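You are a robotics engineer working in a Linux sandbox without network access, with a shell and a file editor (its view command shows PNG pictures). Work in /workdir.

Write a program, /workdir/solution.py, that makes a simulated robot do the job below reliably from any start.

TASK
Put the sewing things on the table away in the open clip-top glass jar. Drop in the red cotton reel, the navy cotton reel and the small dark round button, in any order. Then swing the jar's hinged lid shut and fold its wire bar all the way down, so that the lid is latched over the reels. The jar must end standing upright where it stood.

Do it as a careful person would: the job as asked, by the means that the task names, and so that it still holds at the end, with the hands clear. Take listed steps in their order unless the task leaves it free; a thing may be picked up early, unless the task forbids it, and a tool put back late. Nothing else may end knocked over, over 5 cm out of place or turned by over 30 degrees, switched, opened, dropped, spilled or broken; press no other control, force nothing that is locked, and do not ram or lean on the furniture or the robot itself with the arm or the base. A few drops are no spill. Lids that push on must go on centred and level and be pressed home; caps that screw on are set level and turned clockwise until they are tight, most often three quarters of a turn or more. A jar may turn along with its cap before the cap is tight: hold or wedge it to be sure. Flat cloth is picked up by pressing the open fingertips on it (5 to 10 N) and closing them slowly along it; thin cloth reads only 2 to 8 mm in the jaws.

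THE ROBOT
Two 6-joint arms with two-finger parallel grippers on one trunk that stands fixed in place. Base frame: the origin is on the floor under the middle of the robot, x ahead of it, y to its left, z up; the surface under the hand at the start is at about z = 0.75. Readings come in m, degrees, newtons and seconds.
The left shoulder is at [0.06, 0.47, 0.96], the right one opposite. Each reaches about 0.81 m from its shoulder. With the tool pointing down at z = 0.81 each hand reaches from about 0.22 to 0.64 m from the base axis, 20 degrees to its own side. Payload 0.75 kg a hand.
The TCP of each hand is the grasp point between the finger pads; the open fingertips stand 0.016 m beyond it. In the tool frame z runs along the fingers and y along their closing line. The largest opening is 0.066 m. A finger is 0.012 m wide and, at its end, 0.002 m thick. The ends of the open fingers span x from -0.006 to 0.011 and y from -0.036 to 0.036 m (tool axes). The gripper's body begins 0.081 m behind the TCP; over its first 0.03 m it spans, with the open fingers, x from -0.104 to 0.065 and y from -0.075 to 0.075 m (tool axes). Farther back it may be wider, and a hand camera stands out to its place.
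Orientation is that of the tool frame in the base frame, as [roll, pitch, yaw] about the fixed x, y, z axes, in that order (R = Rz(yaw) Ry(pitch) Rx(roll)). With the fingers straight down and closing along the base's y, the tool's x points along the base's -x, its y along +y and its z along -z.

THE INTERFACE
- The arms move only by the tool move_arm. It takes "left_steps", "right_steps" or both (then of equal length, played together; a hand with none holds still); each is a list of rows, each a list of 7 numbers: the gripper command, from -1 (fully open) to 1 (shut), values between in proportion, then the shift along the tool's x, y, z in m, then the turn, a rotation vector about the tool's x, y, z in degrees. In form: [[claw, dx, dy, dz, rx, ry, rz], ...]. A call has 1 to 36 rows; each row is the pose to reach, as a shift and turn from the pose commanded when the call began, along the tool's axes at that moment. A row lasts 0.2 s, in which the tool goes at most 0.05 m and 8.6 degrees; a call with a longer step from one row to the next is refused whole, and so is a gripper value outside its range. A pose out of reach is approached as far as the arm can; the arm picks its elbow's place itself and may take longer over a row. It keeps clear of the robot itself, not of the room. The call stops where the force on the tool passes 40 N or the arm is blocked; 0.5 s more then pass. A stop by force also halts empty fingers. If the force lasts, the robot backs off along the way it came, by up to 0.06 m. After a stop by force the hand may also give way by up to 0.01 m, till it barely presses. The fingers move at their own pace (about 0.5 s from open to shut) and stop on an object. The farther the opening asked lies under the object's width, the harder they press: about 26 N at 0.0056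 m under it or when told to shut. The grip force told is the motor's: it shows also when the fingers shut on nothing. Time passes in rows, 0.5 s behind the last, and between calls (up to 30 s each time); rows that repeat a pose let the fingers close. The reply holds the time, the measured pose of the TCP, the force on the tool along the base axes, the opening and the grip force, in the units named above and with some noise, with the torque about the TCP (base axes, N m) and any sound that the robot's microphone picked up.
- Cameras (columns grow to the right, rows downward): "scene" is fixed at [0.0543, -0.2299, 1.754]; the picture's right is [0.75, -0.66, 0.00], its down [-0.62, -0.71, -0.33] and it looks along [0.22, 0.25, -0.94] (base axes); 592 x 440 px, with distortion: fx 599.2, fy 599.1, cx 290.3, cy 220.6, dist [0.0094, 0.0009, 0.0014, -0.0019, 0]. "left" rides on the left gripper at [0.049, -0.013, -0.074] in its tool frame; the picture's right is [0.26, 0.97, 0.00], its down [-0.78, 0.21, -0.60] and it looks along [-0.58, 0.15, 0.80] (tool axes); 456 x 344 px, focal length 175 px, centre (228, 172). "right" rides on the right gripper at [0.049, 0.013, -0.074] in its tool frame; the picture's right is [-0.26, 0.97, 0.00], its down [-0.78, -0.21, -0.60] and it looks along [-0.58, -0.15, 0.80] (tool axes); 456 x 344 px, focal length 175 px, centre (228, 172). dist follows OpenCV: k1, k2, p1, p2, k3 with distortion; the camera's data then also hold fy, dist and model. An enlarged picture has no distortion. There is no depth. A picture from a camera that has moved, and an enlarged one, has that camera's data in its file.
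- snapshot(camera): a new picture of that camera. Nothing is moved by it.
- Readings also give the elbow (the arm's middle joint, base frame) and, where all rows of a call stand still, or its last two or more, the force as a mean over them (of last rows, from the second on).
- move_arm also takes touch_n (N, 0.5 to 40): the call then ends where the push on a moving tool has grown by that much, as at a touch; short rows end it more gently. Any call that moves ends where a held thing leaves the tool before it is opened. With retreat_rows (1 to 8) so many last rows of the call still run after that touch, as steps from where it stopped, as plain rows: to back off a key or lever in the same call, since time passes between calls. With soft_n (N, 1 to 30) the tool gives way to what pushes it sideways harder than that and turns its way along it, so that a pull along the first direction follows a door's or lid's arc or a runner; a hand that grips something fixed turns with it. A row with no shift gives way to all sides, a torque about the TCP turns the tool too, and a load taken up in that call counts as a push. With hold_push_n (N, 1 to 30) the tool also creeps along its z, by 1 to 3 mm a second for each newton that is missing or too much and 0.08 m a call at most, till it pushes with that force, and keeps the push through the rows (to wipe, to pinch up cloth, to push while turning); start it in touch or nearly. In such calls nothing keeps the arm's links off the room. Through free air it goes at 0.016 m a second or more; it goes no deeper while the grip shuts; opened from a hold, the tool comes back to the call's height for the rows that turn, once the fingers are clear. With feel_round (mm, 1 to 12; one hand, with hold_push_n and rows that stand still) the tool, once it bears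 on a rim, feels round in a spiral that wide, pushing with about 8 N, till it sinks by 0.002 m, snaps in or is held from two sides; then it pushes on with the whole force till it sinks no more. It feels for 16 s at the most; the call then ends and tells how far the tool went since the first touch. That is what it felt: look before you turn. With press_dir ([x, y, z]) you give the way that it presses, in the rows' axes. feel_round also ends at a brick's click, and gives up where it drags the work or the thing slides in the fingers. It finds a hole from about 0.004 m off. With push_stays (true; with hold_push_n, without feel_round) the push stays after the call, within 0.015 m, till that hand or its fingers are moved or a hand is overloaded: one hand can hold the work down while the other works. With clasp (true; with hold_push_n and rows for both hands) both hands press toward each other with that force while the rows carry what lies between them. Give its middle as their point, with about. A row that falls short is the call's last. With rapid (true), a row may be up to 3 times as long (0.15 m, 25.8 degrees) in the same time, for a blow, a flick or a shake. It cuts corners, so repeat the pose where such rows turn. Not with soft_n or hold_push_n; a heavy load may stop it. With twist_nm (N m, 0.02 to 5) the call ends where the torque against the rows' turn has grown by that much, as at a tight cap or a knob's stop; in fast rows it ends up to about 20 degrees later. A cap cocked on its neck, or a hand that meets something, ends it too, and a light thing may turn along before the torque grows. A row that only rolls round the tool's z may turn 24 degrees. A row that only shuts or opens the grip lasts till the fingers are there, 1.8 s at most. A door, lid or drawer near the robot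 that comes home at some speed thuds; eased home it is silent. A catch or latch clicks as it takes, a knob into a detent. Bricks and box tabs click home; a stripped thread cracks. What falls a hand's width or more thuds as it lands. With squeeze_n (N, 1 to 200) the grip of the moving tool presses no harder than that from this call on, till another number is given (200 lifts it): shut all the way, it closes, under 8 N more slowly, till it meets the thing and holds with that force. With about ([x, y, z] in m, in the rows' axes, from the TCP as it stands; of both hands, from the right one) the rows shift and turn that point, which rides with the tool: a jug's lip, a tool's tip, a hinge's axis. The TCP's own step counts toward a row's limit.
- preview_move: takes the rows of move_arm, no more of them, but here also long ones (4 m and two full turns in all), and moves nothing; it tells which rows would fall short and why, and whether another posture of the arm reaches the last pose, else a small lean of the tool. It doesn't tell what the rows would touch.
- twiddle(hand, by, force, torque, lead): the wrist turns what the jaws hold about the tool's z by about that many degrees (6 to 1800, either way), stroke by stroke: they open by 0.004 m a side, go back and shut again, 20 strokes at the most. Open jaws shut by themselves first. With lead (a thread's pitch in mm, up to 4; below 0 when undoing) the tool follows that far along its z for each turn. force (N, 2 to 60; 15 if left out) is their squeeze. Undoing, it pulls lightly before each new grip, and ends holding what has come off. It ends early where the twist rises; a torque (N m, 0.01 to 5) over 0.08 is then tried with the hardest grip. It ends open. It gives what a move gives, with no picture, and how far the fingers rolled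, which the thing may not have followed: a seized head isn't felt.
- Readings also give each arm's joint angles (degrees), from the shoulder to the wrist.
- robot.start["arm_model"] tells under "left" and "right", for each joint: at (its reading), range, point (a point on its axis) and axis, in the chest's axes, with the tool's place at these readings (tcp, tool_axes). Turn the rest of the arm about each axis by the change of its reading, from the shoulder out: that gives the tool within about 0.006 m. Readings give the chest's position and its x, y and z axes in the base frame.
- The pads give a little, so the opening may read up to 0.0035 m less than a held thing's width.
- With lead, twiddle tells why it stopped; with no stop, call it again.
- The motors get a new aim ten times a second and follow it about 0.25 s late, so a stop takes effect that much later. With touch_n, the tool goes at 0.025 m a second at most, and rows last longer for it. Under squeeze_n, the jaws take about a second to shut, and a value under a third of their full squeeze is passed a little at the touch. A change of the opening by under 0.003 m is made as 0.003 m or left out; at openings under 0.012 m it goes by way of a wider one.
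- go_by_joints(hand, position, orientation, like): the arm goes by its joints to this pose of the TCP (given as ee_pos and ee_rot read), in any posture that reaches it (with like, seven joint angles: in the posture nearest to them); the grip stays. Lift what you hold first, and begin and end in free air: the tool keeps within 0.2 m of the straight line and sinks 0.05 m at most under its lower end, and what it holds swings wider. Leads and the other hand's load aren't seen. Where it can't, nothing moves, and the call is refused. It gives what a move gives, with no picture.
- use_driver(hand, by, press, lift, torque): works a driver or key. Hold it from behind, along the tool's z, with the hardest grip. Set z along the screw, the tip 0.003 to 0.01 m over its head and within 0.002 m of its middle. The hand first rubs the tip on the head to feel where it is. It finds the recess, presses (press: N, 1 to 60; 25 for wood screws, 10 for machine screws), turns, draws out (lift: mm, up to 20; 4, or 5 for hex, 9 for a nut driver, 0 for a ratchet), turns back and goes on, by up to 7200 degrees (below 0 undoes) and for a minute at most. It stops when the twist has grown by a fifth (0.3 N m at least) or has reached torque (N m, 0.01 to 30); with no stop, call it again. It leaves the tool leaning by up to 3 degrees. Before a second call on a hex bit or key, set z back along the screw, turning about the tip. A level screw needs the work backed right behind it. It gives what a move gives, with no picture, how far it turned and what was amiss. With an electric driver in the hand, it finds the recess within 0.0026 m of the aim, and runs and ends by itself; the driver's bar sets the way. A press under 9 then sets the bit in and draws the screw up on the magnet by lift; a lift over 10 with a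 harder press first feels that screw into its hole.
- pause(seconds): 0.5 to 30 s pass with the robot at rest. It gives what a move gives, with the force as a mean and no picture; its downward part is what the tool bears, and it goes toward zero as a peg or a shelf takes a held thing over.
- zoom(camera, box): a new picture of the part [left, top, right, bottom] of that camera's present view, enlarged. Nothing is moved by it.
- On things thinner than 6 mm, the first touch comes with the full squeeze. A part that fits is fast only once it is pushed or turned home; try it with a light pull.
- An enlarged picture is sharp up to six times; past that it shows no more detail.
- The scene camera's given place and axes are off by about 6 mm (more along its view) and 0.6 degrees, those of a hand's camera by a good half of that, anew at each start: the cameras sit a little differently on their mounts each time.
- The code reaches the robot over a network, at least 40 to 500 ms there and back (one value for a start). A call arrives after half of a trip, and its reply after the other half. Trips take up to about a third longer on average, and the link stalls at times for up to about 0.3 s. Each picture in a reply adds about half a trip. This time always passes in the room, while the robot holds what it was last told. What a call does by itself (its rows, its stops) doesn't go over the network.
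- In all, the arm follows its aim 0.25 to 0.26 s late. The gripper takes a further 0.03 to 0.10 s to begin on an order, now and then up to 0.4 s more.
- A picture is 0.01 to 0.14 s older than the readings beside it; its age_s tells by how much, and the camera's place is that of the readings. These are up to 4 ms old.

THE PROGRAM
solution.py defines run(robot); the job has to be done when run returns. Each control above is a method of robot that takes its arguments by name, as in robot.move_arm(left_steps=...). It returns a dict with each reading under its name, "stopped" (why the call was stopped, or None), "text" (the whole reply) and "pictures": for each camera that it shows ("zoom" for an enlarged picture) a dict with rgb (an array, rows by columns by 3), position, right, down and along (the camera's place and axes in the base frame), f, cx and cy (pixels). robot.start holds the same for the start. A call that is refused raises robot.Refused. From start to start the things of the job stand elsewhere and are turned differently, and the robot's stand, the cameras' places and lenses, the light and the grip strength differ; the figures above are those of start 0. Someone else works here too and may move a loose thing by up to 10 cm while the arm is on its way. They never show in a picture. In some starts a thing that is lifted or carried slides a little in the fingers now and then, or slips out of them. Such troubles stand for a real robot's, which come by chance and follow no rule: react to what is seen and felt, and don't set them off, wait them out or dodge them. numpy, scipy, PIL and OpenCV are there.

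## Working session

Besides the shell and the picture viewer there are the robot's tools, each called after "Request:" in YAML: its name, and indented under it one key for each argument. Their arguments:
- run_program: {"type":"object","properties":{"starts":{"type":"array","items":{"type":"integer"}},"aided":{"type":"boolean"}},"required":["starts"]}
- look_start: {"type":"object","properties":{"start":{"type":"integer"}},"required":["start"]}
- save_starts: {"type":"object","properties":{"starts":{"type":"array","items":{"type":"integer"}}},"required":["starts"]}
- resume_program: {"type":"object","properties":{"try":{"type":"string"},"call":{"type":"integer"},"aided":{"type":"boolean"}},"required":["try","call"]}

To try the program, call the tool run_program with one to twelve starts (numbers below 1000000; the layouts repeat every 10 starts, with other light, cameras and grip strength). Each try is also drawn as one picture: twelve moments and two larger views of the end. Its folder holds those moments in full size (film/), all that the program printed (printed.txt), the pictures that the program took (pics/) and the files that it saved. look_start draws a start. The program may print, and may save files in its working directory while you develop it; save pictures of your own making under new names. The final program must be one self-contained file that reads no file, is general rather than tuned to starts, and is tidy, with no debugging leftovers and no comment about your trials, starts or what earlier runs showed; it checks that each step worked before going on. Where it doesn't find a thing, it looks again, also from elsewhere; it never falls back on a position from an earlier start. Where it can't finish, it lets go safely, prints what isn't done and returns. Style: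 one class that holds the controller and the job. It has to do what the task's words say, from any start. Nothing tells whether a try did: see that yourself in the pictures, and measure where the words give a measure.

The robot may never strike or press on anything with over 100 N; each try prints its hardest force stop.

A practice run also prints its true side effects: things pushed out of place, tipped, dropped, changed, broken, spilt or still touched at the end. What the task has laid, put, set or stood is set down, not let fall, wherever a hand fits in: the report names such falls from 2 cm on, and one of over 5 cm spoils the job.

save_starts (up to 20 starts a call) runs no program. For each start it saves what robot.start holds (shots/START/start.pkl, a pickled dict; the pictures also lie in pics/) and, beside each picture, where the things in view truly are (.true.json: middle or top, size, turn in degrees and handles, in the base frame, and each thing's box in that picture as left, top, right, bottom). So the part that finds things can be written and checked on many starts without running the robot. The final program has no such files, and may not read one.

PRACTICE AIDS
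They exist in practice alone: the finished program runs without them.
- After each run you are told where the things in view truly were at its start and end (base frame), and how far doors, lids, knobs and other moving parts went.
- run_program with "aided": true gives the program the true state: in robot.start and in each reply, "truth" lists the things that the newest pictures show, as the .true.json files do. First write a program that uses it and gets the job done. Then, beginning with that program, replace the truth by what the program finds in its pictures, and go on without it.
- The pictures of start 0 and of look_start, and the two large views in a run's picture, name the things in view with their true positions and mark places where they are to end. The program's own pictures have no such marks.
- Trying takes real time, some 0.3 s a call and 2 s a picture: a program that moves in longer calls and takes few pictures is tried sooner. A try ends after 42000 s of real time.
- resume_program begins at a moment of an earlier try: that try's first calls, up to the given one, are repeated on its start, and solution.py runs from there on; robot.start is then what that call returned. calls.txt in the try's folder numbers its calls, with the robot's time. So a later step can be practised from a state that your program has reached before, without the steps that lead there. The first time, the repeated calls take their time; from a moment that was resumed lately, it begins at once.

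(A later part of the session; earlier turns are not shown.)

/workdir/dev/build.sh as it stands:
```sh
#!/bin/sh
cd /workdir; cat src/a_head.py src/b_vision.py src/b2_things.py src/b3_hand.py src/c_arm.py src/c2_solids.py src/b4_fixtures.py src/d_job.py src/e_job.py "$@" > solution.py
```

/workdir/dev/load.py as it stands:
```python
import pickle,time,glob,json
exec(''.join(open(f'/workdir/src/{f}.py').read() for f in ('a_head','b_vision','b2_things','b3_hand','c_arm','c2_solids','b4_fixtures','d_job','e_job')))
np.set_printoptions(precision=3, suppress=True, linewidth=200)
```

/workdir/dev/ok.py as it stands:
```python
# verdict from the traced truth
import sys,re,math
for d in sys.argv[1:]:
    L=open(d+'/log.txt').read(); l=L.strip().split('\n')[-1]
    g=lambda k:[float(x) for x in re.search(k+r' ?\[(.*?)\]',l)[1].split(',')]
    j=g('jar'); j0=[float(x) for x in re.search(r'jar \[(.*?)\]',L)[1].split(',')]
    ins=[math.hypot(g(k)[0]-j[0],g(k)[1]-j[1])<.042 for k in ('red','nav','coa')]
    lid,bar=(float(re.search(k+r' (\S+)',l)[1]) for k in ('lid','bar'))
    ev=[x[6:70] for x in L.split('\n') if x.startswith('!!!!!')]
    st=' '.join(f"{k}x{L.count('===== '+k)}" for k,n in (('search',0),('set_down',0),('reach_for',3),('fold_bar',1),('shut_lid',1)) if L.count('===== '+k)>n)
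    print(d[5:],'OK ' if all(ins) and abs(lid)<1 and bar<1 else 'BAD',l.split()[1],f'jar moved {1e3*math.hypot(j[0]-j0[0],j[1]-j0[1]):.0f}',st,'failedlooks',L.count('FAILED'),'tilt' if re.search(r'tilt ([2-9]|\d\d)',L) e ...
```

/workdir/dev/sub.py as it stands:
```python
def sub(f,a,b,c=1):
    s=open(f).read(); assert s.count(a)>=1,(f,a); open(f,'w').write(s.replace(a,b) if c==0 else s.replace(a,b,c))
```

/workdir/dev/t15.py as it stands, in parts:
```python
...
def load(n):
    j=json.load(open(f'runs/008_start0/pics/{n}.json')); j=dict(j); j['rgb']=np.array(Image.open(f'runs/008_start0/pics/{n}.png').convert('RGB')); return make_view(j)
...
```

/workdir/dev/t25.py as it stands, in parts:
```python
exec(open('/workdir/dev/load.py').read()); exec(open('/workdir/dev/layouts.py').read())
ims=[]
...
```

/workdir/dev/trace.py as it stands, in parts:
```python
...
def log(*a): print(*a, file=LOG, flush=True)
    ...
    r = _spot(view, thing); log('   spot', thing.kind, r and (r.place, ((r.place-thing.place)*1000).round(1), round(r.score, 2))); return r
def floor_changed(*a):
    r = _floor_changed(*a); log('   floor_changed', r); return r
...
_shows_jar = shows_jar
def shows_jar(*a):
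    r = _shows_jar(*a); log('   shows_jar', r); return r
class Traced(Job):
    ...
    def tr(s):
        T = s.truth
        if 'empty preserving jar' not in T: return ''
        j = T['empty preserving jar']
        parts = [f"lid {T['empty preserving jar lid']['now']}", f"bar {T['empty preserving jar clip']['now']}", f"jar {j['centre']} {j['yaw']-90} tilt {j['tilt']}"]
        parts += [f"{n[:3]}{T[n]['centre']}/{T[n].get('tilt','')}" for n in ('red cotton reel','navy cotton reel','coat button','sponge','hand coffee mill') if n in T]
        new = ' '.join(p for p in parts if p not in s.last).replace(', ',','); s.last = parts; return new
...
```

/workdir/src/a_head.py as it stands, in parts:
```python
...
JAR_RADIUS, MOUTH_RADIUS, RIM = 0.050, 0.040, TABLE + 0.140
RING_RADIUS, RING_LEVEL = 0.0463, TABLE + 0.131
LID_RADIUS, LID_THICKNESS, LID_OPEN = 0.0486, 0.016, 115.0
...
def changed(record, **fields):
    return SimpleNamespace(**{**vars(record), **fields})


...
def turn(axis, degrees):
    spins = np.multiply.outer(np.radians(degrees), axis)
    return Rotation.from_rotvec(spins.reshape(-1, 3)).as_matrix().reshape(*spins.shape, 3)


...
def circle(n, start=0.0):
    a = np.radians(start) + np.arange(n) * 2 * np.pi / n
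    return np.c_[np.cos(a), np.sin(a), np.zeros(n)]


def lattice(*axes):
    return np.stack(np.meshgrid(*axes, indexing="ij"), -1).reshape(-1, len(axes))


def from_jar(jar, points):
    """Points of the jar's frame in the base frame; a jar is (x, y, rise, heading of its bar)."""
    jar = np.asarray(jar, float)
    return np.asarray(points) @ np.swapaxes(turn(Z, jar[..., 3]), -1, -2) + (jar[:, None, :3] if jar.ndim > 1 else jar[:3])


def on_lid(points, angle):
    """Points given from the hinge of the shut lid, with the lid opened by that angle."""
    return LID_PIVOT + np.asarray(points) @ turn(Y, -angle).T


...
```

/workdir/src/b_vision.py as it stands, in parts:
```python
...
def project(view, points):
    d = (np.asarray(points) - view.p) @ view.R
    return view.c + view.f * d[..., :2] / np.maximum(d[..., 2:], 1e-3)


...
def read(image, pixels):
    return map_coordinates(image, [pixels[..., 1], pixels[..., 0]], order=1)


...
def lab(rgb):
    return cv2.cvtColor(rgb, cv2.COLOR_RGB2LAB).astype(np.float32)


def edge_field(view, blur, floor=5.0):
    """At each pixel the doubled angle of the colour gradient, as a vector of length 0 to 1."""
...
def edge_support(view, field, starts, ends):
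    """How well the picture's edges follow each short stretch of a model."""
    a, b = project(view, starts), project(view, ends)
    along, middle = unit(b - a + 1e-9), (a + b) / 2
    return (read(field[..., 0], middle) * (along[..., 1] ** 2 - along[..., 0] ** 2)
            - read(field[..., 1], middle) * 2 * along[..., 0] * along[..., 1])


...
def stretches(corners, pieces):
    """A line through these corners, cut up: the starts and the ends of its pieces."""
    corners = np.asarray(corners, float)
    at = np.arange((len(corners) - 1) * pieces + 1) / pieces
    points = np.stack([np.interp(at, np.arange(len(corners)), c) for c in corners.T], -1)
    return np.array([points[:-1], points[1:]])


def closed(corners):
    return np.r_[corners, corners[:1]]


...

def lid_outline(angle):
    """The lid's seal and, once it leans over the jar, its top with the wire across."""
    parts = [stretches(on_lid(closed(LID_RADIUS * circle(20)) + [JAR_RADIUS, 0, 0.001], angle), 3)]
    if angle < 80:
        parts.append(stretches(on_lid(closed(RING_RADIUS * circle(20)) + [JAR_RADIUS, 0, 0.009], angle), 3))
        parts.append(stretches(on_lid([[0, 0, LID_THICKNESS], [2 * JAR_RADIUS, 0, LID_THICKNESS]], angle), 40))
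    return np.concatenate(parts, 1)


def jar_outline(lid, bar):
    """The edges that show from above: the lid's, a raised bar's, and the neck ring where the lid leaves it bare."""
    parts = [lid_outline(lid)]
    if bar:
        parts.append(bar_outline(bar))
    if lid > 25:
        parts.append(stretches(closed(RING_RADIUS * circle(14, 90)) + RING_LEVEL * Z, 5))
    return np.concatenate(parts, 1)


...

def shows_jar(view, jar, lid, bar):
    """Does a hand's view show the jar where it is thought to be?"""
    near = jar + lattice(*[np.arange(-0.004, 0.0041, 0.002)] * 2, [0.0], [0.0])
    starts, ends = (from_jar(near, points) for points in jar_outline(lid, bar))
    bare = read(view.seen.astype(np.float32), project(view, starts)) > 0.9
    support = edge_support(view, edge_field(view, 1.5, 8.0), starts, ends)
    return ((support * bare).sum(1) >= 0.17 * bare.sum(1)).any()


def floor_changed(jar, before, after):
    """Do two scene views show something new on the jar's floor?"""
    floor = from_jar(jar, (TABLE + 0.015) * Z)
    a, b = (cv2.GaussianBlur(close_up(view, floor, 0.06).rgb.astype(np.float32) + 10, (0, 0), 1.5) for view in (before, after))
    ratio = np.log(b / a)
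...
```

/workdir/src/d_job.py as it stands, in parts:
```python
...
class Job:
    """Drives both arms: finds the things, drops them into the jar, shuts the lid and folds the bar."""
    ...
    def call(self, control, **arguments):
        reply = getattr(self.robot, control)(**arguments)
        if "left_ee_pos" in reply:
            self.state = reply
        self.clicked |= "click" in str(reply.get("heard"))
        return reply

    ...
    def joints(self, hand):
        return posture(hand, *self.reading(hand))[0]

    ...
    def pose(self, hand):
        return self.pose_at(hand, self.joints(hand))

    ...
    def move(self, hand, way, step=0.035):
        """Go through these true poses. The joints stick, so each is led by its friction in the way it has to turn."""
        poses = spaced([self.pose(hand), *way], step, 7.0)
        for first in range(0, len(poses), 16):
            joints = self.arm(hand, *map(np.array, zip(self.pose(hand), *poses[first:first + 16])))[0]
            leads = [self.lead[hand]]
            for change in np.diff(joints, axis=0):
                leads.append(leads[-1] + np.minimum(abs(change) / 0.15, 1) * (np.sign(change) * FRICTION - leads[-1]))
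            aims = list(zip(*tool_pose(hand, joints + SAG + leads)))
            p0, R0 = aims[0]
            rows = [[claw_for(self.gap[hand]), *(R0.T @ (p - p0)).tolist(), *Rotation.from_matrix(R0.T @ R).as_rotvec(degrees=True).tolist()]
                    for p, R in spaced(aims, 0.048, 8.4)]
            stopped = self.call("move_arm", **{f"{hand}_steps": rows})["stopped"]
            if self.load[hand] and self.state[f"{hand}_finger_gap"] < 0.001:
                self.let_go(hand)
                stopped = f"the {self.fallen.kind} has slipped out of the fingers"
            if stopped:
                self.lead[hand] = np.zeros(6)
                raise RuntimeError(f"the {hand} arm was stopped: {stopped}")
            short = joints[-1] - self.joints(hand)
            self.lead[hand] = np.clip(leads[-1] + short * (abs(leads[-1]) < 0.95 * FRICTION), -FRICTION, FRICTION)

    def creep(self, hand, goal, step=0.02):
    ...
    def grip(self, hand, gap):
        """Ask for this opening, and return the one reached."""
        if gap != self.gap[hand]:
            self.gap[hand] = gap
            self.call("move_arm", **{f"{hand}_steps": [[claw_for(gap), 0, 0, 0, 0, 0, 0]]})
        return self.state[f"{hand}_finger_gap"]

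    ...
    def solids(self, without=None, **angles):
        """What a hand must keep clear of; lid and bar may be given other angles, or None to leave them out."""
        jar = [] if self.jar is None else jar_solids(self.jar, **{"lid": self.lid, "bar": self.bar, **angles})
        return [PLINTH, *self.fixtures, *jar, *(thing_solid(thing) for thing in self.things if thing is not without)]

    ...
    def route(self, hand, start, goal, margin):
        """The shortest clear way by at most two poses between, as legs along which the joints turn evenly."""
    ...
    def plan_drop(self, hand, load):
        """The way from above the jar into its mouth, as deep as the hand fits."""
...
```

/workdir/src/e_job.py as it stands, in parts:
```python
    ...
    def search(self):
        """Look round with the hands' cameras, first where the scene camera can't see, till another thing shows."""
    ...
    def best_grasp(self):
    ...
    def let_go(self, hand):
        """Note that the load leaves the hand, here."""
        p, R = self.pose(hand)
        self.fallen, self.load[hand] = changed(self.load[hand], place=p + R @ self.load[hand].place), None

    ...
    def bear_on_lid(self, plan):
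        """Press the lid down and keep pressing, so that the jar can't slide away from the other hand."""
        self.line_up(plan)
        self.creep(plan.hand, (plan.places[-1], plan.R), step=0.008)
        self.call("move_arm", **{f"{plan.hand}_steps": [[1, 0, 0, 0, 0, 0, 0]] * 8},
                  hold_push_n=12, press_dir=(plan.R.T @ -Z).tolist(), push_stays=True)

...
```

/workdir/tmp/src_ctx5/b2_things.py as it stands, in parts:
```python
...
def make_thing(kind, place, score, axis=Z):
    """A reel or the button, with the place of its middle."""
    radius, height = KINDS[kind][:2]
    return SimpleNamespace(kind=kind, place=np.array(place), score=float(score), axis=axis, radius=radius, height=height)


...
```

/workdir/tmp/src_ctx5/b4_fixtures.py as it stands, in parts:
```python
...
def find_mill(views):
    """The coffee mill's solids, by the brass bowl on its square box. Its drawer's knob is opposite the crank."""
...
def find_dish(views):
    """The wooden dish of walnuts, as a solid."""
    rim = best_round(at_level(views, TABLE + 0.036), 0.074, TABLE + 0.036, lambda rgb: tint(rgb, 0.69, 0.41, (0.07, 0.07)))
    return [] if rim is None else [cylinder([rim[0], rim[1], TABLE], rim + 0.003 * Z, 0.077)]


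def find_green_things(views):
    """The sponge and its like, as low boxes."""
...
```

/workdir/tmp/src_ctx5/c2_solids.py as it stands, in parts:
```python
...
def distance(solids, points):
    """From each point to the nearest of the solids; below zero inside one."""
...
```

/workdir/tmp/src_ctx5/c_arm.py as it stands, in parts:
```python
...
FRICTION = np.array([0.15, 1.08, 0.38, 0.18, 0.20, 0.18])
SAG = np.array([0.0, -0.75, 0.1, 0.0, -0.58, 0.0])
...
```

View /workdir/tmp/m.png

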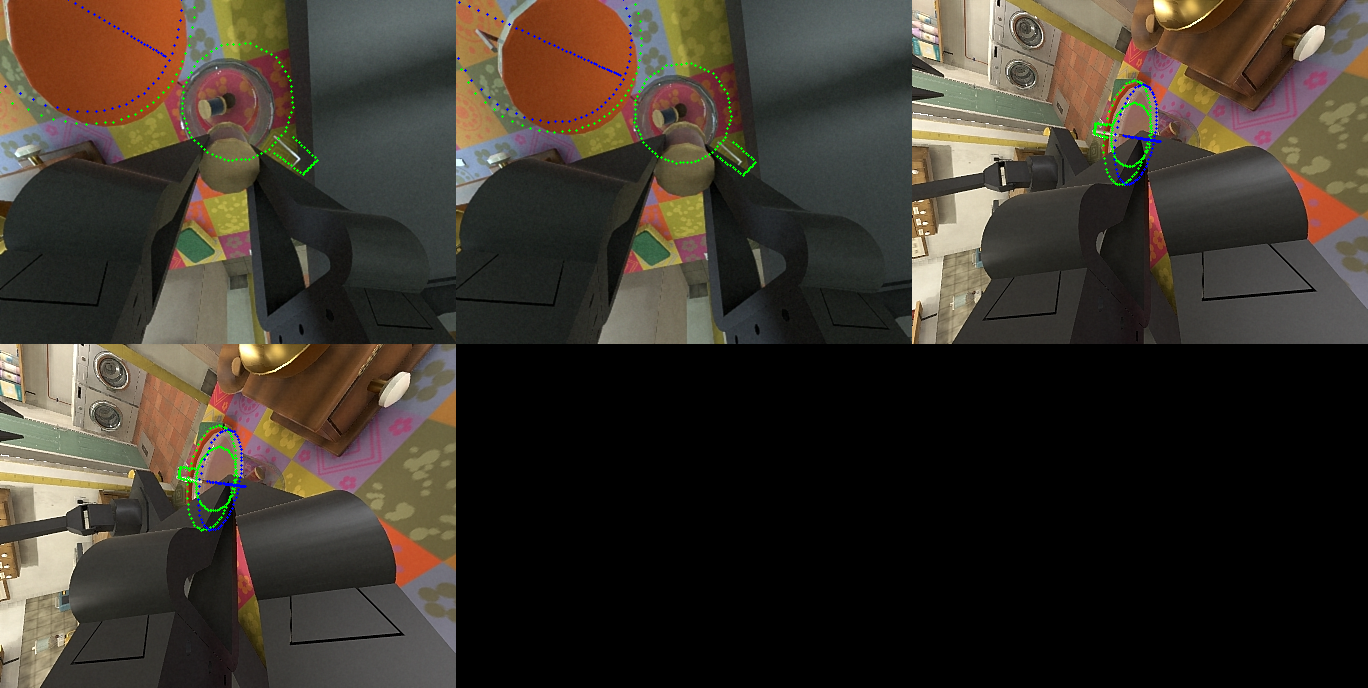

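```bash
cd /workdir && python - <<'E'
exec(open('dev/sub.py').read())
V,D='src/b_vision.py','src/d_job.py'
s=open(V).read()
a=s.index('def lid_outline(angle):'); b=s.index('def jar_outline(')
s=s[:a]+'''def lid_top_outline(angle):
    """The top of the lid, and the wire across it."""
    return np.concatenate([stretches(on_lid(closed(RING_RADIUS * circle(20)) + [JAR_RADIUS, 0, 0.009], angle), 3),
                           stretches(on_lid([[0, 0, LID_THICKNESS], [2 * JAR_RADIUS, 0, LID_THICKNESS]], angle), 40)], 1)


def lid_outline(angle):
    """The lid's seal and, once it leans over the jar, its top."""
    seal = stretches(on_lid(closed(LID_RADIUS * circle(20)) + [JAR_RADIUS, 0, 0.001], angle), 3)
    return np.concatenate([seal, lid_top_outline(angle)], 1) if angle < 80 else seal


'''+s[b:]
a=s.index('def shows_jar('); b=s.index('def floor_changed(')
s=s[:a]+'''def shows_jar(view, jar, lid, bar):
    """Does a hand's view show the jar, or its lid from behind, where it is thought to be?"""
    near = jar + lattice(*[np.arange(-0.004, 0.0041, 0.002)] * 2, [0.0], [0.0])
    field = edge_field(view, 1.5, 8.0)
    for outline, least in ((jar_outline(lid, bar), 0.17), (lid_top_outline(lid), 0.22)):
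        starts, ends = (from_jar(near, points) for points in outline)
        bare = read(view.seen.astype(np.float32), project(view, starts)) > 0.9
        if ((edge_support(view, field, starts, ends) * bare).sum(1) > least * np.maximum(bare.sum(1), 30)).any():
            return True
    return False


'''+s[b:]
open(V,'w').write(s)
sub(D,'''            stopped = self.call("move_arm", **{f"{hand}_steps": rows})["stopped"]
            if self.load[hand] and self.state[f"{hand}_finger_gap"] < 0.001:
                self.let_go(hand)
                stopped = f"the {self.fallen.kind} has slipped out of the fingers"
            if stopped:
                self.lead[hand] = np.zeros(6)
                raise RuntimeError(f"the {hand} arm was stopped: {stopped}")
            short = joints[-1] - self.joints(hand)
            self.lead[hand] = np.clip(leads[-1] + short * (abs(leads[-1]) < 0.95 * FRICTION), -FRICTION, FRICTION)
''','''            stopped = self.call("move_arm", **{f"{hand}_steps": rows})["stopped"]
            short = (joints[-1] - self.joints(hand)) * (abs(leads[-1]) < 0.95 * FRICTION)
            self.lead[hand] = np.clip(-SAG if stopped else leads[-1] + short, -FRICTION, FRICTION)
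            if self.load[hand] and self.state[f"{hand}_finger_gap"] < 0.001:
                self.let_go(hand)
                raise RuntimeError(f"the {self.fallen.kind} has slipped out of the fingers")
            if stopped:
                raise RuntimeError(f"the {hand} arm was stopped: {stopped}")
''')
sub('src/e_job.py','hold_push_n=12','hold_push_n=10')
E
cat > dev/e9.py <<'E'

class Experiment(Traced):
    """drops each thing once somewhere on its way to the jar"""
    dropped = 0
    def deliver(s, hand):
        plan = s.plan_drop(hand, s.load[hand])
        if plan and s.dropped < 3 and not getattr(s, 'just', False):
            rng = np.random.default_rng(int(abs(s.state['time_s']) * 1000))
            poses = sum(s.route(hand, s.pose(hand), (plan.places[0], plan.R), .02), [])
            far = [k for k, (p, R) in enumerate(poses) if np.linalg.norm(p[:2] - s.jar[:2]) > .05]
            s.move(hand, poses[:rng.choice(far) + 1]); s.dropped += 1; s.just = True
            s.grip(hand, .045); s.grip(hand, 0.0); log('DROPPED', s.pose(hand)[0], s.tr())
            s.move(hand, [s.pose(hand)])
        s.just = False
        return super().deliver(hand)
E
dev/build.sh dev/trace.py dev/e9.py; grep -o "STOPPED.*" runs/022_start65/log.txt | head -1
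```

```text
STOPPED:stopped in row 1 (left hand): the held thing left the tool; the commanded pose is now the measured one
```

Request:
run_program:
  starts: [67,68,69,70,71]
  aided: true

```text
start 67: the program ran to its end; ended at 529 s after 379 calls; force stops 0; side effects: none; picture: runs/023_start67/film.png
truly, at the start (base frame, m): red cotton reel middle [0.31, 0.339, 0.767], turned 39.0 degrees; empty preserving jar middle [0.415, 0.153, 0.82], turned -154.0 degrees; navy cotton reel middle [0.355, -0.216, 0.767], turned 8.0 degrees; coat button middle [0.275, 0.137, 0.752], turned 100.0 degrees; empty preserving jar lid middle [0.449, 0.082, 0.932], turned to 115.0 degrees (shut 0.0, open 115.0); empty preserving jar clip middle [0.384, 0.217, 0.888], turned to 110.0 degrees (shut 0.0, open 110.0); coffee mill crank middle [0.6, 0.207, 0.944], turned to -0.0 degrees (shut 0.0, open 360.0); sponge middle [0.43, 0.35, 0.766]
truly, at the end (base frame, m): red cotton reel middle [0.437, 0.143, 0.769], turned 116.0 degrees; empty preserving jar middle [0.416, 0.152, 0.82], turned -155.0 degrees; navy cotton reel middle [0.412, 0.165, 0.772], turned -156.0 degrees; empty preserving jar lid middle [0.416, 0.152, 0.899], turned to -0.0 degrees (shut 0.0, open 115.0); empty preserving jar clip middle [0.393, 0.201, 0.858], turned to -0.0 degrees (shut 0.0, open 110.0); sponge middle [0.43, 0.35, 0.766]; coffee mill crank middle [0.6, 0.207, 0.944], turned to -0.0 degrees (shut 0.0, open 360.0); walnut middle [0.578, 0.362, 0.769], turned -120.0 degrees
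truly, parts that move: empty preserving jar lid turns from 0 (shut) to 115 (open) degrees: 115 at the start, -0 to 115 on the way, -0 at the end; empty preserving jar clip turns from 0 (shut) to 110 (open) degrees: 110 at the start, -0 to 110 on the way, -0 at the end; coffee mill crank turns from 0 (shut) to 360 (open) degrees: -0 at the start, -0 to -0 on the way, -0 at the end; nutcracker lever turns from 0 (shut) to 85 (open) degrees: 85 at the start, 85 to 85 on the way, 85 at the end
Setback: the reel has slipped out of the fingers.
Setback: the button isn't where it was seen.
Setback: the reel has slipped out of the fingers.
Setback: the reel has slipped out of the fingers.

start 68: the program ran to its end; ended at 511 s after 322 calls; force stops 0; side effects: none; picture: runs/023_start68/film.png
truly, at the start (base frame, m): red cotton reel middle [0.351, 0.202, 0.767], turned 69.0 degrees; empty preserving jar middle [0.322, 0.044, 0.82], turned -30.0 degrees; navy cotton reel middle [0.379, -0.145, 0.767], turned -4.0 degrees; coat button middle [0.443, -0.07, 0.752], turned 55.0 degrees; empty preserving jar lid middle [0.361, 0.113, 0.932], turned to 115.0 degrees (shut 0.0, open 115.0); empty preserving jar clip middle [0.287, -0.018, 0.888], turned to 110.0 degrees (shut 0.0, open 110.0); coffee mill crank middle [0.6, 0.157, 0.944], turned to -0.0 degrees (shut 0.0, open 360.0); sponge middle [0.43, 0.3, 0.766]; hand coffee mill middle [0.6, 0.1, 0.833], turned 0.0 degrees; coffee mill drawer middle [0.6, 0.075, 0.792], turned 0.0 degrees
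truly, at the end (base frame, m): red cotton reel middle [0.33, 0.023, 0.769], turned -159.0 degrees; empty preserving jar middle [0.323, 0.045, 0.82], turned -30.0 degrees; navy cotton reel middle [0.306, 0.058, 0.769], turned -118.0 degrees; coat button middle [0.338, 0.057, 0.757], turned -75.0 degrees; empty preserving jar lid middle [0.323, 0.045, 0.899], turned to -0.0 degrees (shut 0.0, open 115.0); empty preserving jar clip middle [0.296, -0.002, 0.858], turned to 0.2 degrees (shut 0.0, open 110.0); sponge middle [0.43, 0.3, 0.766]
truly, parts that move: empty preserving jar lid turns from 0 (shut) to 115 (open) degrees: 115 at the start, -0 to 115 on the way, -0 at the end; empty preserving jar clip turns from 0 (shut) to 110 (open) degrees: 110 at the start, 0.2 to 110 on the way, 0.2 at the end; coffee mill crank turns from 0 (shut) to 360 (open) degrees: -0 at the start, -0 to -0 on the way, -0 at the end; nutcracker lever turns from 0 (shut) to 85 (open) degrees: 85 at the start, 85 to 85 on the way, 85 at the end
Setback: the button has slipped out of the fingers.
Setback: the reel has slipped out of the fingers.
Setback: the reel has slipped out of the fingers.

start 69: the program ran to its end; ended at 503 s after 346 calls; force stops 0; side effects: none; picture: runs/023_start69/film.png
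truly, at the start (base frame, m): red cotton reel middle [0.328, 0.115, 0.767], turned -136.0 degrees; empty preserving jar middle [0.407, -0.004, 0.82], turned -81.0 degrees; navy cotton reel middle [0.503, -0.084, 0.767], turned -106.0 degrees; coat button middle [0.459, -0.153, 0.752], turned -11.0 degrees; empty preserving jar lid middle [0.485, 0.008, 0.932], turned to 115.0 degrees (shut 0.0, open 115.0); empty preserving jar clip middle [0.337, -0.015, 0.888], turned to 110.0 degrees (shut 0.0, open 110.0); coffee mill crank middle [0.65, 0.157, 0.944], turned to -0.0 degrees (shut 0.0, open 360.0); sponge middle [0.48, 0.3, 0.766]
truly, at the end (base frame, m): red cotton reel middle [0.418, -0.018, 0.772], turned 24.0 degrees; empty preserving jar middle [0.407, -0.004, 0.82], turned -81.0 degrees; navy cotton reel middle [0.406, 0.022, 0.776], turned -9.0 degrees; coat button middle [0.405, 0.007, 0.757], turned 10.0 degrees; empty preserving jar lid middle [0.407, -0.004, 0.899], turned to -0.0 degrees (shut 0.0, open 115.0); empty preserving jar clip middle [0.354, -0.012, 0.858], turned to -0.0 degrees (shut 0.0, open 110.0); sponge middle [0.48, 0.3, 0.766]
truly, parts that move: empty preserving jar lid turns from 0 (shut) to 115 (open) degrees: 115 at the start, 0 to 115 on the way, -0 at the end; empty preserving jar clip turns from 0 (shut) to 110 (open) degrees: 110 at the start, -0 to 110 on the way, -0 at the end; coffee mill crank turns from 0 (shut) to 360 (open) degrees: -0 at the start, -0 to -0 on the way, -0 at the end; nutcracker lever turns from 0 (shut) to 85 (open) degrees: 85 at the start, 85 to 85 on the way, 85 at the end
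Setback: the button has slipped out of the fingers.
Setback: the button has slipped out of the fingers.
Setback: the button isn't where it was seen.
Setback: the reel has slipped out of the fingers.

start 70: the program ran to its end; ended at 455 s after 233 calls; force stops 0; side effects: none; picture: runs/023_start70/film.png
truly, at the start (base frame, m): red cotton reel middle [0.404, 0.036, 0.767], turned 158.0 degrees; empty preserving jar middle [0.277, -0.022, 0.82], turned -139.0 degrees; navy cotton reel middle [0.412, -0.271, 0.767], turned -37.0 degrees; coat button middle [0.356, -0.221, 0.752], turned -113.0 degrees; empty preserving jar lid middle [0.328, -0.082, 0.932], turned to 115.0 degrees (shut 0.0, open 115.0); empty preserving jar clip middle [0.231, 0.032, 0.888], turned to 110.0 degrees (shut 0.0, open 110.0); coffee mill crank middle [0.6, 0.107, 0.944], turned to -0.0 degrees (shut 0.0, open 360.0); sponge middle [0.43, 0.25, 0.766]; hand coffee mill middle [0.6, 0.05, 0.833], turned 0.0 degrees
truly, at the end (base frame, m): red cotton reel middle [0.274, -0.042, 0.769], turned 176.0 degrees; empty preserving jar middle [0.277, -0.022, 0.82], turned -139.0 degrees; navy cotton reel middle [0.284, -0.074, 0.903], turned -12.0 degrees; coat button middle [0.278, -0.013, 0.757], turned 23.0 degrees; empty preserving jar lid middle [0.328, -0.082, 0.932], turned to 115.0 degrees (shut 0.0, open 115.0); empty preserving jar clip middle [0.231, 0.032, 0.888], turned to 110.0 degrees (shut 0.0, open 110.0); sponge middle [0.43, 0.25, 0.766]
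truly, parts that move: empty preserving jar lid turns from 0 (shut) to 115 (open) degrees: 115 at the start, 115 to 115 on the way, 115 at the end; empty preserving jar clip turns from 0 (shut) to 110 (open) degrees: 110 at the start, 110 to 110 on the way, 110 at the end; coffee mill crank turns from 0 (shut) to 360 (open) degrees: -0 at the start, -0 to -0 on the way, -0 at the end; nutcracker lever turns from 0 (shut) to 85 (open) degrees: 85 at the start, 85 to 85 on the way, 85 at the end
Setback: the button has slipped out of the fingers.
Setback: the reel has slipped out of the fingers.
Setback: nothing that is still outside is found within reach.
Setback: nothing that is still outside is found within reach.
Setback: nothing that is still outside is found within reach.
Setback: nothing that is still outside is found within reach.
Setback: nothing that is still outside is found within reach.
Not done: put the reel into the jar; shut the lid; fold the wire bar home.

start 71: the program ran to its end; ended at 542 s after 338 calls; force stops 0; side effects: none; picture: runs/023_start71/film.png
truly, at the start (base frame, m): red cotton reel middle [0.451, 0.134, 0.767], turned 7.0 degrees; empty preserving jar middle [0.362, 0.001, 0.82], turned 36.0 degrees; navy cotton reel middle [0.441, -0.121, 0.767], turned -107.0 degrees; coat button middle [0.256, -0.166, 0.752], turned -126.0 degrees; empty preserving jar lid middle [0.316, 0.065, 0.932], turned to 115.0 degrees (shut 0.0, open 115.0); empty preserving jar clip middle [0.404, -0.056, 0.888], turned to 110.0 degrees (shut 0.0, open 110.0); coffee mill crank middle [0.65, 0.157, 0.944], turned to -0.0 degrees (shut 0.0, open 360.0); sponge middle [0.48, 0.3, 0.766]
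truly, at the end (base frame, m): empty preserving jar middle [0.362, 0.001, 0.82], turned 36.0 degrees; coat button middle [0.385, -0.01, 0.757], turned -135.0 degrees; empty preserving jar lid middle [0.362, 0.001, 0.899], turned to -0.0 degrees (shut 0.0, open 115.0); empty preserving jar clip middle [0.393, -0.043, 0.858], turned to 0.2 degrees (shut 0.0, open 110.0); sponge middle [0.48, 0.3, 0.766]
truly, parts that move: empty preserving jar lid turns from 0 (shut) to 115 (open) degrees: 115 at the start, -0 to 115 on the way, -0 at the end; empty preserving jar clip turns from 0 (shut) to 110 (open) degrees: 110 at the start, 0.2 to 110 on the way, 0.2 at the end; coffee mill crank turns from 0 (shut) to 360 (open) degrees: -0 at the start, -0 to -0 on the way, -0 at the end; nutcracker lever turns from 0 (shut) to 85 (open) degrees: 85 at the start, 85 to 85 on the way, 85 at the end
Setback: the button has slipped out of the fingers.
Setback: the button isn't where it was seen.
Setback: the reel has slipped out of the fingers.
Setback: the button has slipped out of the fingers.
```

```bash
cd /workdir; python dev/ok.py runs/023* | cut -c1-110; for r in 67 68 69 70 71; do echo $r; grep -E -A12 "DROPPED" runs/023_start$r/log.txt | grep -E "DROPPED|SEEN|floor_ch" | cut -c1-210; grep -E "grip.*0.045 " runs/023_start$r/log.txt | cut -c1-140; done
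```

```text
023_start67 OK  379 jar moved 1 set_downx1 reach_forx8 failedlooks 0  ["reach_for the button isn't where it wa
023_start68 OK  322 jar moved 1 reach_forx6 failedlooks 0  []
023_start69 OK  346 jar moved 0 reach_forx7 failedlooks 0  ["reach_for the button isn't where it was seen"]
023_start70 BAD 233 jar moved 0 reach_forx9 failedlooks 1  []
023_start71 OK  338 jar moved 0 reach_forx8 failedlooks 0  ["reach_for the button isn't where it was seen"]
67
DROPPED [0.3656 0.2163 0.9724] 
SEEN [('reel', array([0.2452, 0.2368]), 0.64), ('reel', array([ 0.3495, -0.222 ]), 0.6), ('button', array([0.2726, 0.1295]), 0.53)] 8 ['reel', 'reel', 'button'] 
   floor_changed False
DROPPED [0.3302 0.2008 0.9296] 
SEEN [('reel', array([0.3312, 0.2001]), 0.64), ('reel', array([ 0.3495, -0.222 ]), 0.6)] 8 ['reel', 'reel'] 
   floor_changed False
DROPPED [0.2917 0.011  0.9185] 
SEEN [('reel', array([0.2954, 0.0156]), 0.61)] 8 ['reel'] 
   floor_changed False
#53 grip left 0.045 -> 0.0446 0.0 bar 108.9 red[0.248,0.245,0.767]/0 HEARD:thud
#138 grip left 0.045 -> 0.0446 0.0 red[0.334,0.208,0.767]/0 HEARD:thud
#256 grip left 0.045 -> 0.0446 0.1 nav[0.3,0.022,0.767]/0 HEARD:thud
68
DROPPED [ 0.4315 -0.0482  0.8819] 
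SEEN [('reel', array([ 0.3859, -0.144 ]), 0.8), ('reel', array([0.356 , 0.2012]), 0.74), ('button', array([ 0.4263, -0.0606]), 0.71)] 8 ['reel', 'reel', 'button'] 
   floor_changed False
DROPPED [ 0.386  -0.1419  0.8767] 
SEEN [('reel', array([ 0.383 , -0.1411]), 0.8), ('reel', array([0.356 , 0.2012]), 0.75)] 8 ['reel', 'reel'] 
   floor_changed False
DROPPED [0.3611 0.1779 1.0804] 
SEEN [('reel', array([0.3792, 0.1559]), 0.8)] 8 ['reel'] 
   floor_changed False
#58 grip right 0.045 -> 0.0456 0.2 coa[0.42,-0.063,0.752]/180 HEARD:thud
#132 grip right 0.045 -> 0.0456 0.1 nav[0.376,-0.142,0.767]/0 HEARD:thud
#203 grip left 0.045 -> 0.0447 0.1 red[0.374,0.156,0.767]/0 HEARD:thud
69
DROPPED [ 0.4288 -0.1111  0.9097] 
SEEN [('button', array([ 0.4284, -0.1219]), 0.77), ('reel', array([ 0.4902, -0.0868]), 0.63), ('reel', array([0.3175, 0.1109]), 0.53)] 8 ['reel', 'reel', 'button'] 
   floor_changed False
DROPPED [ 0.4278 -0.132   0.8998] 
SEEN [('button', array([ 0.3955, -0.1189]), 0.65), ('reel', array([ 0.4902, -0.0868]), 0.62)] 8 ['reel', 'button'] 
   floor_changed False
DROPPED [ 0.4622 -0.1016  0.9447] 
SEEN [('reel', array([ 0.479 , -0.0718]), 0.76, 55)] 8 ['reel'] 
   floor_changed False
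#60 grip right 0.045 -> 0.0454 0.1 coa[0.441,-0.12,0.752]/0 
#132 grip right 0.045 -> 0.0444 0.1 coa[0.408,-0.117,0.752]/180 HEARD:thud
#224 grip right 0.045 -> 0.0446 0.1 nav[0.491,-0.069,0.764]/90 HEARD:thud
70
DROPPED [ 0.3804 -0.2124  1.0093] 
SEEN [('reel', array([ 0.4212, -0.2812]), 0.8), ('reel', array([0.4154, 0.0262]), 0.79), ('button', array([ 0.332 , -0.2502]), 0.68)] 8 ['reel', 'reel', 'button'] 
   floor_changed False
DROPPED [ 0.3122 -0.1023  1.097 ] 
SEEN [('reel', array([0.4154, 0.0262]), 0.78), ('reel', array([ 0.2888, -0.0898]), 0.39)] 8 ['reel', 'reel'] 
   floor_changed True
#57 grip right 0.045 -> 0.0455 0.0 coa[0.323,-0.241,0.752]/180 HEARD:thud
#129 grip right 0.045 -> 0.0447 0.0 nav[0.284,-0.074,0.903]/26 HEARD:thud
71
DROPPED [ 0.2752 -0.1415  0.8977] 
SEEN [('reel', array([ 0.4408, -0.1086]), 0.74), ('reel', array([0.4504, 0.1481]), 0.65), ('button', array([ 0.2768, -0.142 ]), 0.61)] 8 ['reel', 'reel', 'button'] 
   floor_changed False
DROPPED [ 0.4432 -0.1186  0.9143] 
SEEN [('button', array([ 0.2888, -0.0575]), 0.8), ('reel', array([ 0.4456, -0.1192]), 0.75)] 8 ['reel', 'button'] 
   floor_changed False
DROPPED [ 0.3109 -0.0581  0.9384] 
SEEN [('button', array([ 0.3067, -0.0565]), 0.72)] 8 ['button'] 
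   floor_changed False
#58 grip right 0.045 -> 0.0455 0.1 coa[0.277,-0.155,0.753]/1 HEARD:thud
#142 grip right 0.045 -> 0.0446 0.0 nav[0.445,-0.132,0.767]/0 HEARD:thud
#215 grip right 0.045 -> 0.0455 0.0 coa[0.307,-0.069,0.752]/0 HEARD:thud
```

View /workdir/runs/023_start70/film.png

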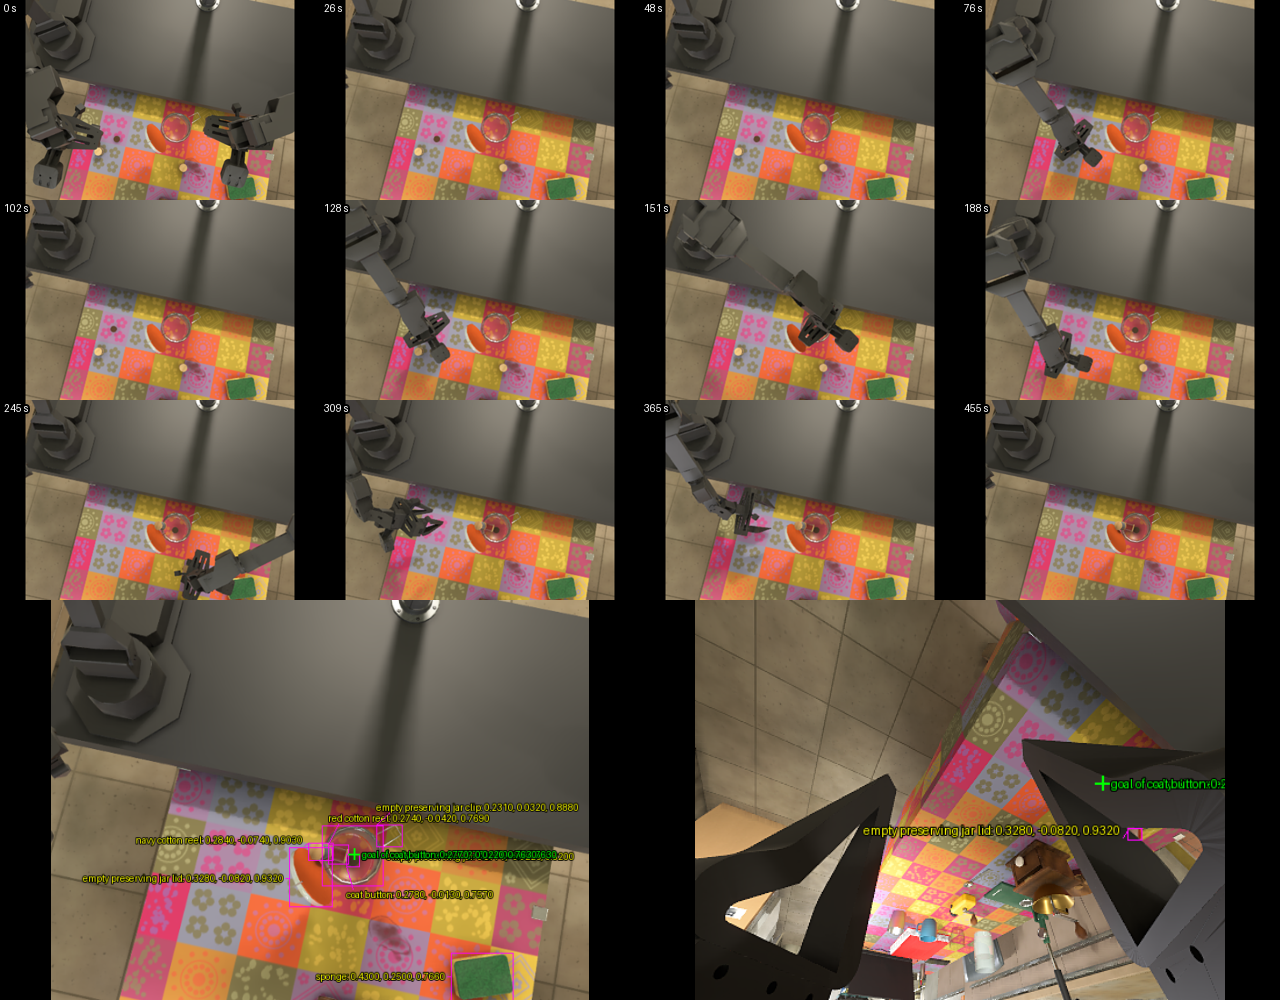

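```bash
cd /workdir; cat > dev/t49.py <<'E'
exec(open('dev/load.py').read())
import re
for run in sorted(glob.glob('runs/01[0134]*')+glob.glob('runs/02[012]*')):
    try: L=open(f'{run}/log.txt').read()
    except Exception: continue
    j=re.search(r'jar \[(.*?)\] (\S+)',L)
    if not j: continue
    jar=np.array(j[1].split(','),float); last={}
    for l in L.split('\n'):
        for k,v in re.findall(r'(red|nav|coa)\[(.*?)\]',l):
            p=np.array(v.split(','),float)
            if k in last and p[2]<.77 and last[k][2]<.77 and np.linalg.norm(p-last[k])>.02:
                u=(p-jar)@turn(Z,float(j[2])); print(run[5:],k,last[k][:2],p[:2],'moved',round(np.linalg.norm(p-last[k]),3),'jar frame',u[:2],'dist',round(np.hypot(*u[:2]),3))
            last[k]=p
E
python dev/t49.py; python - <<'E'
import json,glob
for s in range(10):
    f=glob.glob(f'/workdir/shots/{s}/pics/*scene.true.json')+glob.glob(f'/workdir/shots/{s}/*scene.true.json')
    if s==0: print(f)
E
cat dev/t18.py
```

```text
['/workdir/shots/0/pics/000_scene.true.json']
exec(open('/workdir/dev/load.py').read()); exec(open('/workdir/dev/rand.py').read())
rng=np.random.default_rng(0)
def feasible(j,th,R,p,gap,need):
    best=-1
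    solids=j.solids()
    for h in HANDS:
        ok=j.reaches(h,p,R)&j.reaches(h,p-.04*R[...,2],R)
        P,Q=p[ok],R[ok]
        if not len(P): continue
        r=np.minimum(distance(solids+[TABLE_TOP],placed(BODY_POINTS,P,Q)).min(-1),1)
        k=r>need; P,Q=P[k],Q[k]
        if not len(P): continue
        r=np.min([j.room(h,P-b*Q[...,2],Q,solids,gap)-.1*b for b in (0,.02,.04)],0)
        best=max(best,r.max())
    return best>need
res=[]
for n in range(150):
    j=random_job(rng); kind=('reel','button')[n%2]; th=random_thing(j,rng,kind,.075,.16)
    a=any(j.plan_grasp(h,th)[0] is not None for h in HANDS)
    b=c=d=e=a
    if not a:
        yaw,lean=lattice(np.arange(0,360,6),np.arange(-54,55,6)).T; R=pointing(yaw,lean,yaw); p=grasp_place(th,R)
        b=c=d=e=feasible(j,th,R,p,.044,.003)
        if not b:
            c=d=e=any(feasible(j,th,R,p+dy*R[...,1]+(dz if kind=='reel' else 0)*Z,.04+2*abs(dy),.003) for dy,dz in ((0,.011),(.012,.011),(-.012,.011)))
            if not c:
                yaw,lean,roll=lattice(np.arange(0,360,8),np.arange(-56,57,8),[-30,-20,-10,10,20,30]).T; R=pointing(yaw,lean,yaw)@turn(X,roll); p=grasp_place(th,R)
                d=e=feasible(j,th,R,p+(.008 if kind=='reel' else 0)*Z,.046,.003)
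                if not d:
                    yaw,lean,to=lattice(np.arange(0,360,15),np.arange(0,71,10),np.arange(0,360,15)).T; R=pointing(yaw,lean,to); p=th.place-R@TIP
                    e=feasible(j,th,R,p,0,.003)
        print(n,kind,'r',round(np.linalg.norm(th.place[:2]-j.jar[:2]),3),th.place[:2],'jar',j.jar,'mill',j.mill[:2],int(b),int(c),int(d),int(e),flush=True)
    res.append((a,b,c,d,e))
print(np.mean(res,0))Traceback (most recent call last):
  File "/workdir/dev/t49.py", line 8, in <module>
    jar=np.array(j[1].split(','),float); last={}
ValueError: could not convert string to float: '  0.2858  -0.0261  -0.0051 130.9   '
```

```bash
cd /workdir && sed -i "s/r'jar \\\\\[(.\*?)\\\\\] (\\\\S+)'/r' jar \\\\[(.*?)\\\\] (\\\\S+)'/" dev/t49.py && grep -n "re.search" dev/t49.py; python dev/t49.py; head -c 900 shots/0/pics/000_scene.true.json; for s in 0 1 2 3 4 5 6 7 8 9; do ls -d runs/02*start*$s | tr '\n' ' '; done
```

```text
6:    j=re.search(r' jar \[(.*?)\] (\S+)',L)
013_start3 nav [ 0.586 -0.204] [ 0.581 -0.145] moved 0.059 jar frame [ 0.199 -0.092] dist 0.219
013_start3 nav [ 0.581 -0.145] [ 0.578 -0.114] moved 0.031 jar frame [ 0.189 -0.062] dist 0.199
013_start6 nav [ 0.313 -0.083] [ 0.282 -0.068] moved 0.034 jar frame [-0.215 -0.116] dist 0.244
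013_start6 nav [ 0.282 -0.068] [ 0.264 -0.059] moved 0.02 jar frame [-0.218 -0.096] dist 0.239
014_start20 coa [ 0.356 -0.221] [ 0.382 -0.158] moved 0.068 jar frame [-0.172  0.01 ] dist 0.172
014_start21 nav [ 0.441 -0.121] [ 0.458 -0.175] moved 0.057 jar frame [ 0.199 -0.026] dist 0.2
014_start21 nav [ 0.458 -0.175] [ 0.469 -0.21 ] moved 0.037 jar frame [ 0.234 -0.037] dist 0.237
014_start28 nav [ 0.381 -0.145] [ 0.472 -0.148] moved 0.091 jar frame [0.091 0.226] dist 0.244
020_start51 red [0.452 0.136] [0.479 0.19 ] moved 0.06 jar frame [-0.084  0.206] dist 0.222
022_start59 nav [ 0.503 -0.084] [ 0.575 -0.083] moved 0.072 jar frame [-0.154  0.104] dist 0.186
022_start60 red [0.404 0.036] [ 0.402 -0.019] moved 0.055 jar frame [-0.08  -0.096] dist 0.125
022_start60 red [ 0.402 -0.019] [ 0.401 -0.047] moved 0.028 jar frame [-0.1   -0.077] dist 0.126
022_start61 red [0.451 0.134] [0.491 0.165] moved 0.051 jar frame [-0.057  0.201] dist 0.209
{"time_s": 0.0, "things": [{"name": "red cotton reel", "centre": [0.404, 0.036, 0.767], "size": [0.028, 0.028, 0.034], "yaw": 158.0, "tilt": 0, "foot_top_z": [0.75, 0.784], "box": [335, 167, 353, 188]}, {"name": "empty preserving jar", "centre": [0.277, -0.022, 0.82], "size": [0.1, 0.1, 0.14], "yaw": -139.0, "tilt": 0, "foot_top_z": [0.75, 0.89], "box": [284, 195, 347, 275]}, {"name": "navy cotton reel", "centre": [0.412, -0.271, 0.767], "size": [0.028, 0.028, 0.034], "yaw": -37.0, "tilt": 0, "foot_top_z": [0.75, 0.784], "box": [462, 291, 484, 312]}, {"name": "coat button", "centre": [0.356, -0.221, 0.752], "size": [0.024, 0.024, 0.005], "yaw": -113.0, "tilt": 0, "foot_top_z": [0.75, 0.755], "box": [419, 296, 433, 310]}, {"name": "empty preserving jar lid", "centre": [0.328, -0.082, 0.932], "handles": [[0.338, -0.094, 0.966]], "moves":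 "turns", "axis": [0.76, 0.65, 0.0], "pivot": [0.31, runs/020_start50 runs/022_start60 runs/023_start70 runs/020_start51 runs/022_start61 runs/023_start71 runs/021_start52 runs/022_start62 runs/021_start53 runs/022_start63 runs/020_start34 runs/022_start64 runs/021_start55 runs/022_start65 runs/021_start56 runs/022_start66 runs/022_start57 runs/023_start67 runs/022_start58 runs/023_start68 runs/022_start59 runs/023_start69 
```

```bash
cd /workdir && cat > dev/layouts.py <<'E'
def layout_job(s):
    run=sorted(r for r in glob.glob('runs/022*') if int(r[-1])==s)[0]
    d=pickle.load(open(f'{run}/views.pkl','rb')); n,top,T,jar=d['maps'][0]
    j=Job(SimpleNamespace(start=pickle.load(open(f'shots/{s}/start.pkl','rb')))); j.cloth=d['cloth']; j.jar=jar
    colourful = np.linalg.norm(lab(j.cloth.rgb)[..., 1:] - 128, axis=2) > 22
    j.pattern = np.minimum(1.5 * cv2.blur(colourful.astype(np.float32), (41, 41)), 1)
    views=[j.cloth]+[v[2] for v in d['views'][:6]]
    j.fixtures=find_mill(views) + find_dish(views) + find_green_things(views)
    off=np.r_[jar[:2]-T['empty preserving jar']['centre'][:2],0]
    j.mill=np.array(T['hand coffee mill']['centre'])+off
    j.things=[make_thing('button' if 'coat' in n else 'reel',np.array(T[n]['centre'])+off,1) for n in ('red cotton reel','navy cotton reel','coat button')]
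    return j
E
cat > dev/t50.py <<'E'
exec(open('dev/load.py').read()); exec(open('dev/layouts.py').read())
import sys
rng=np.random.default_rng(int(sys.argv[1])); N=bad=0; out=[]
for s in eval(sys.argv[2]):
    j=layout_job(s); things=j.things
    for k,t in enumerate(things):
        for _ in range(int(sys.argv[3])):
            p=t.place+rng.uniform(.04,.1)*circle(1,rng.uniform(0,360))[0]
            j.things=[o for o in things if o is not t]
            gap=float(distance(j.solids(),p))-t.radius
            if gap<.004 or p[1]<j.mill[1]-.40 or p[1]>j.mill[1]+.29 or np.hypot(*(p-j.jar[:3])[:2])<.06: continue
            m=changed(t,place=p); j.things=[m]; plan=j.best_grasp(); N+=1
            if plan is None or (plan.cost>12 and not 30<plan.cost<42):
                bad+=plan is None
                u=(p-j.jar[:3])@turn(Z,j.jar[3]); print(s,t.kind,p[:2],'gap',round(gap,3),'jar frame',u[:2],plan and round(plan.cost,1),flush=True)
            out.append((s,m,plan))
print(N,bad); pickle.dump(out,open(f'tmp/moved{sys.argv[1]}.pkl','wb'))
E
(OMP_NUM_THREADS=1 python dev/t50.py 0 0,1,2,3,4 14 > tmp/a.txt &  OMP_NUM_THREADS=1 python dev/t50.py 1 5,6,7,8,9 14 > tmp/b.txt; wait); cat tmp/a.txt tmp/b.txt
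```

```text
3 button [0.204 0.062] gap 0.01 jar frame [-0.206  0.01 ] None
3 button [0.224 0.013] gap 0.03 jar frame [-0.175 -0.032] None
3 button [0.316 0.036] gap 0.03 jar frame [-0.091  0.012] 12.4
3 button [ 0.333 -0.008] gap 0.007 jar frame [-0.064 -0.026] None
4 button [0.307 0.018] gap 0.01 jar frame [-0.071 -0.008] None
4 button [ 0.217 -0.035] gap 0.023 jar frame [-0.113 -0.104] None
4 button [ 0.289 -0.024] gap 0.019 jar frame [-0.061 -0.053] None
4 button [0.304 0.005] gap 0.007 jar frame [-0.066 -0.021] None
179 7
6 button [0.226 0.109] gap 0.032 jar frame [-0.104  0.033] None
181 1
```

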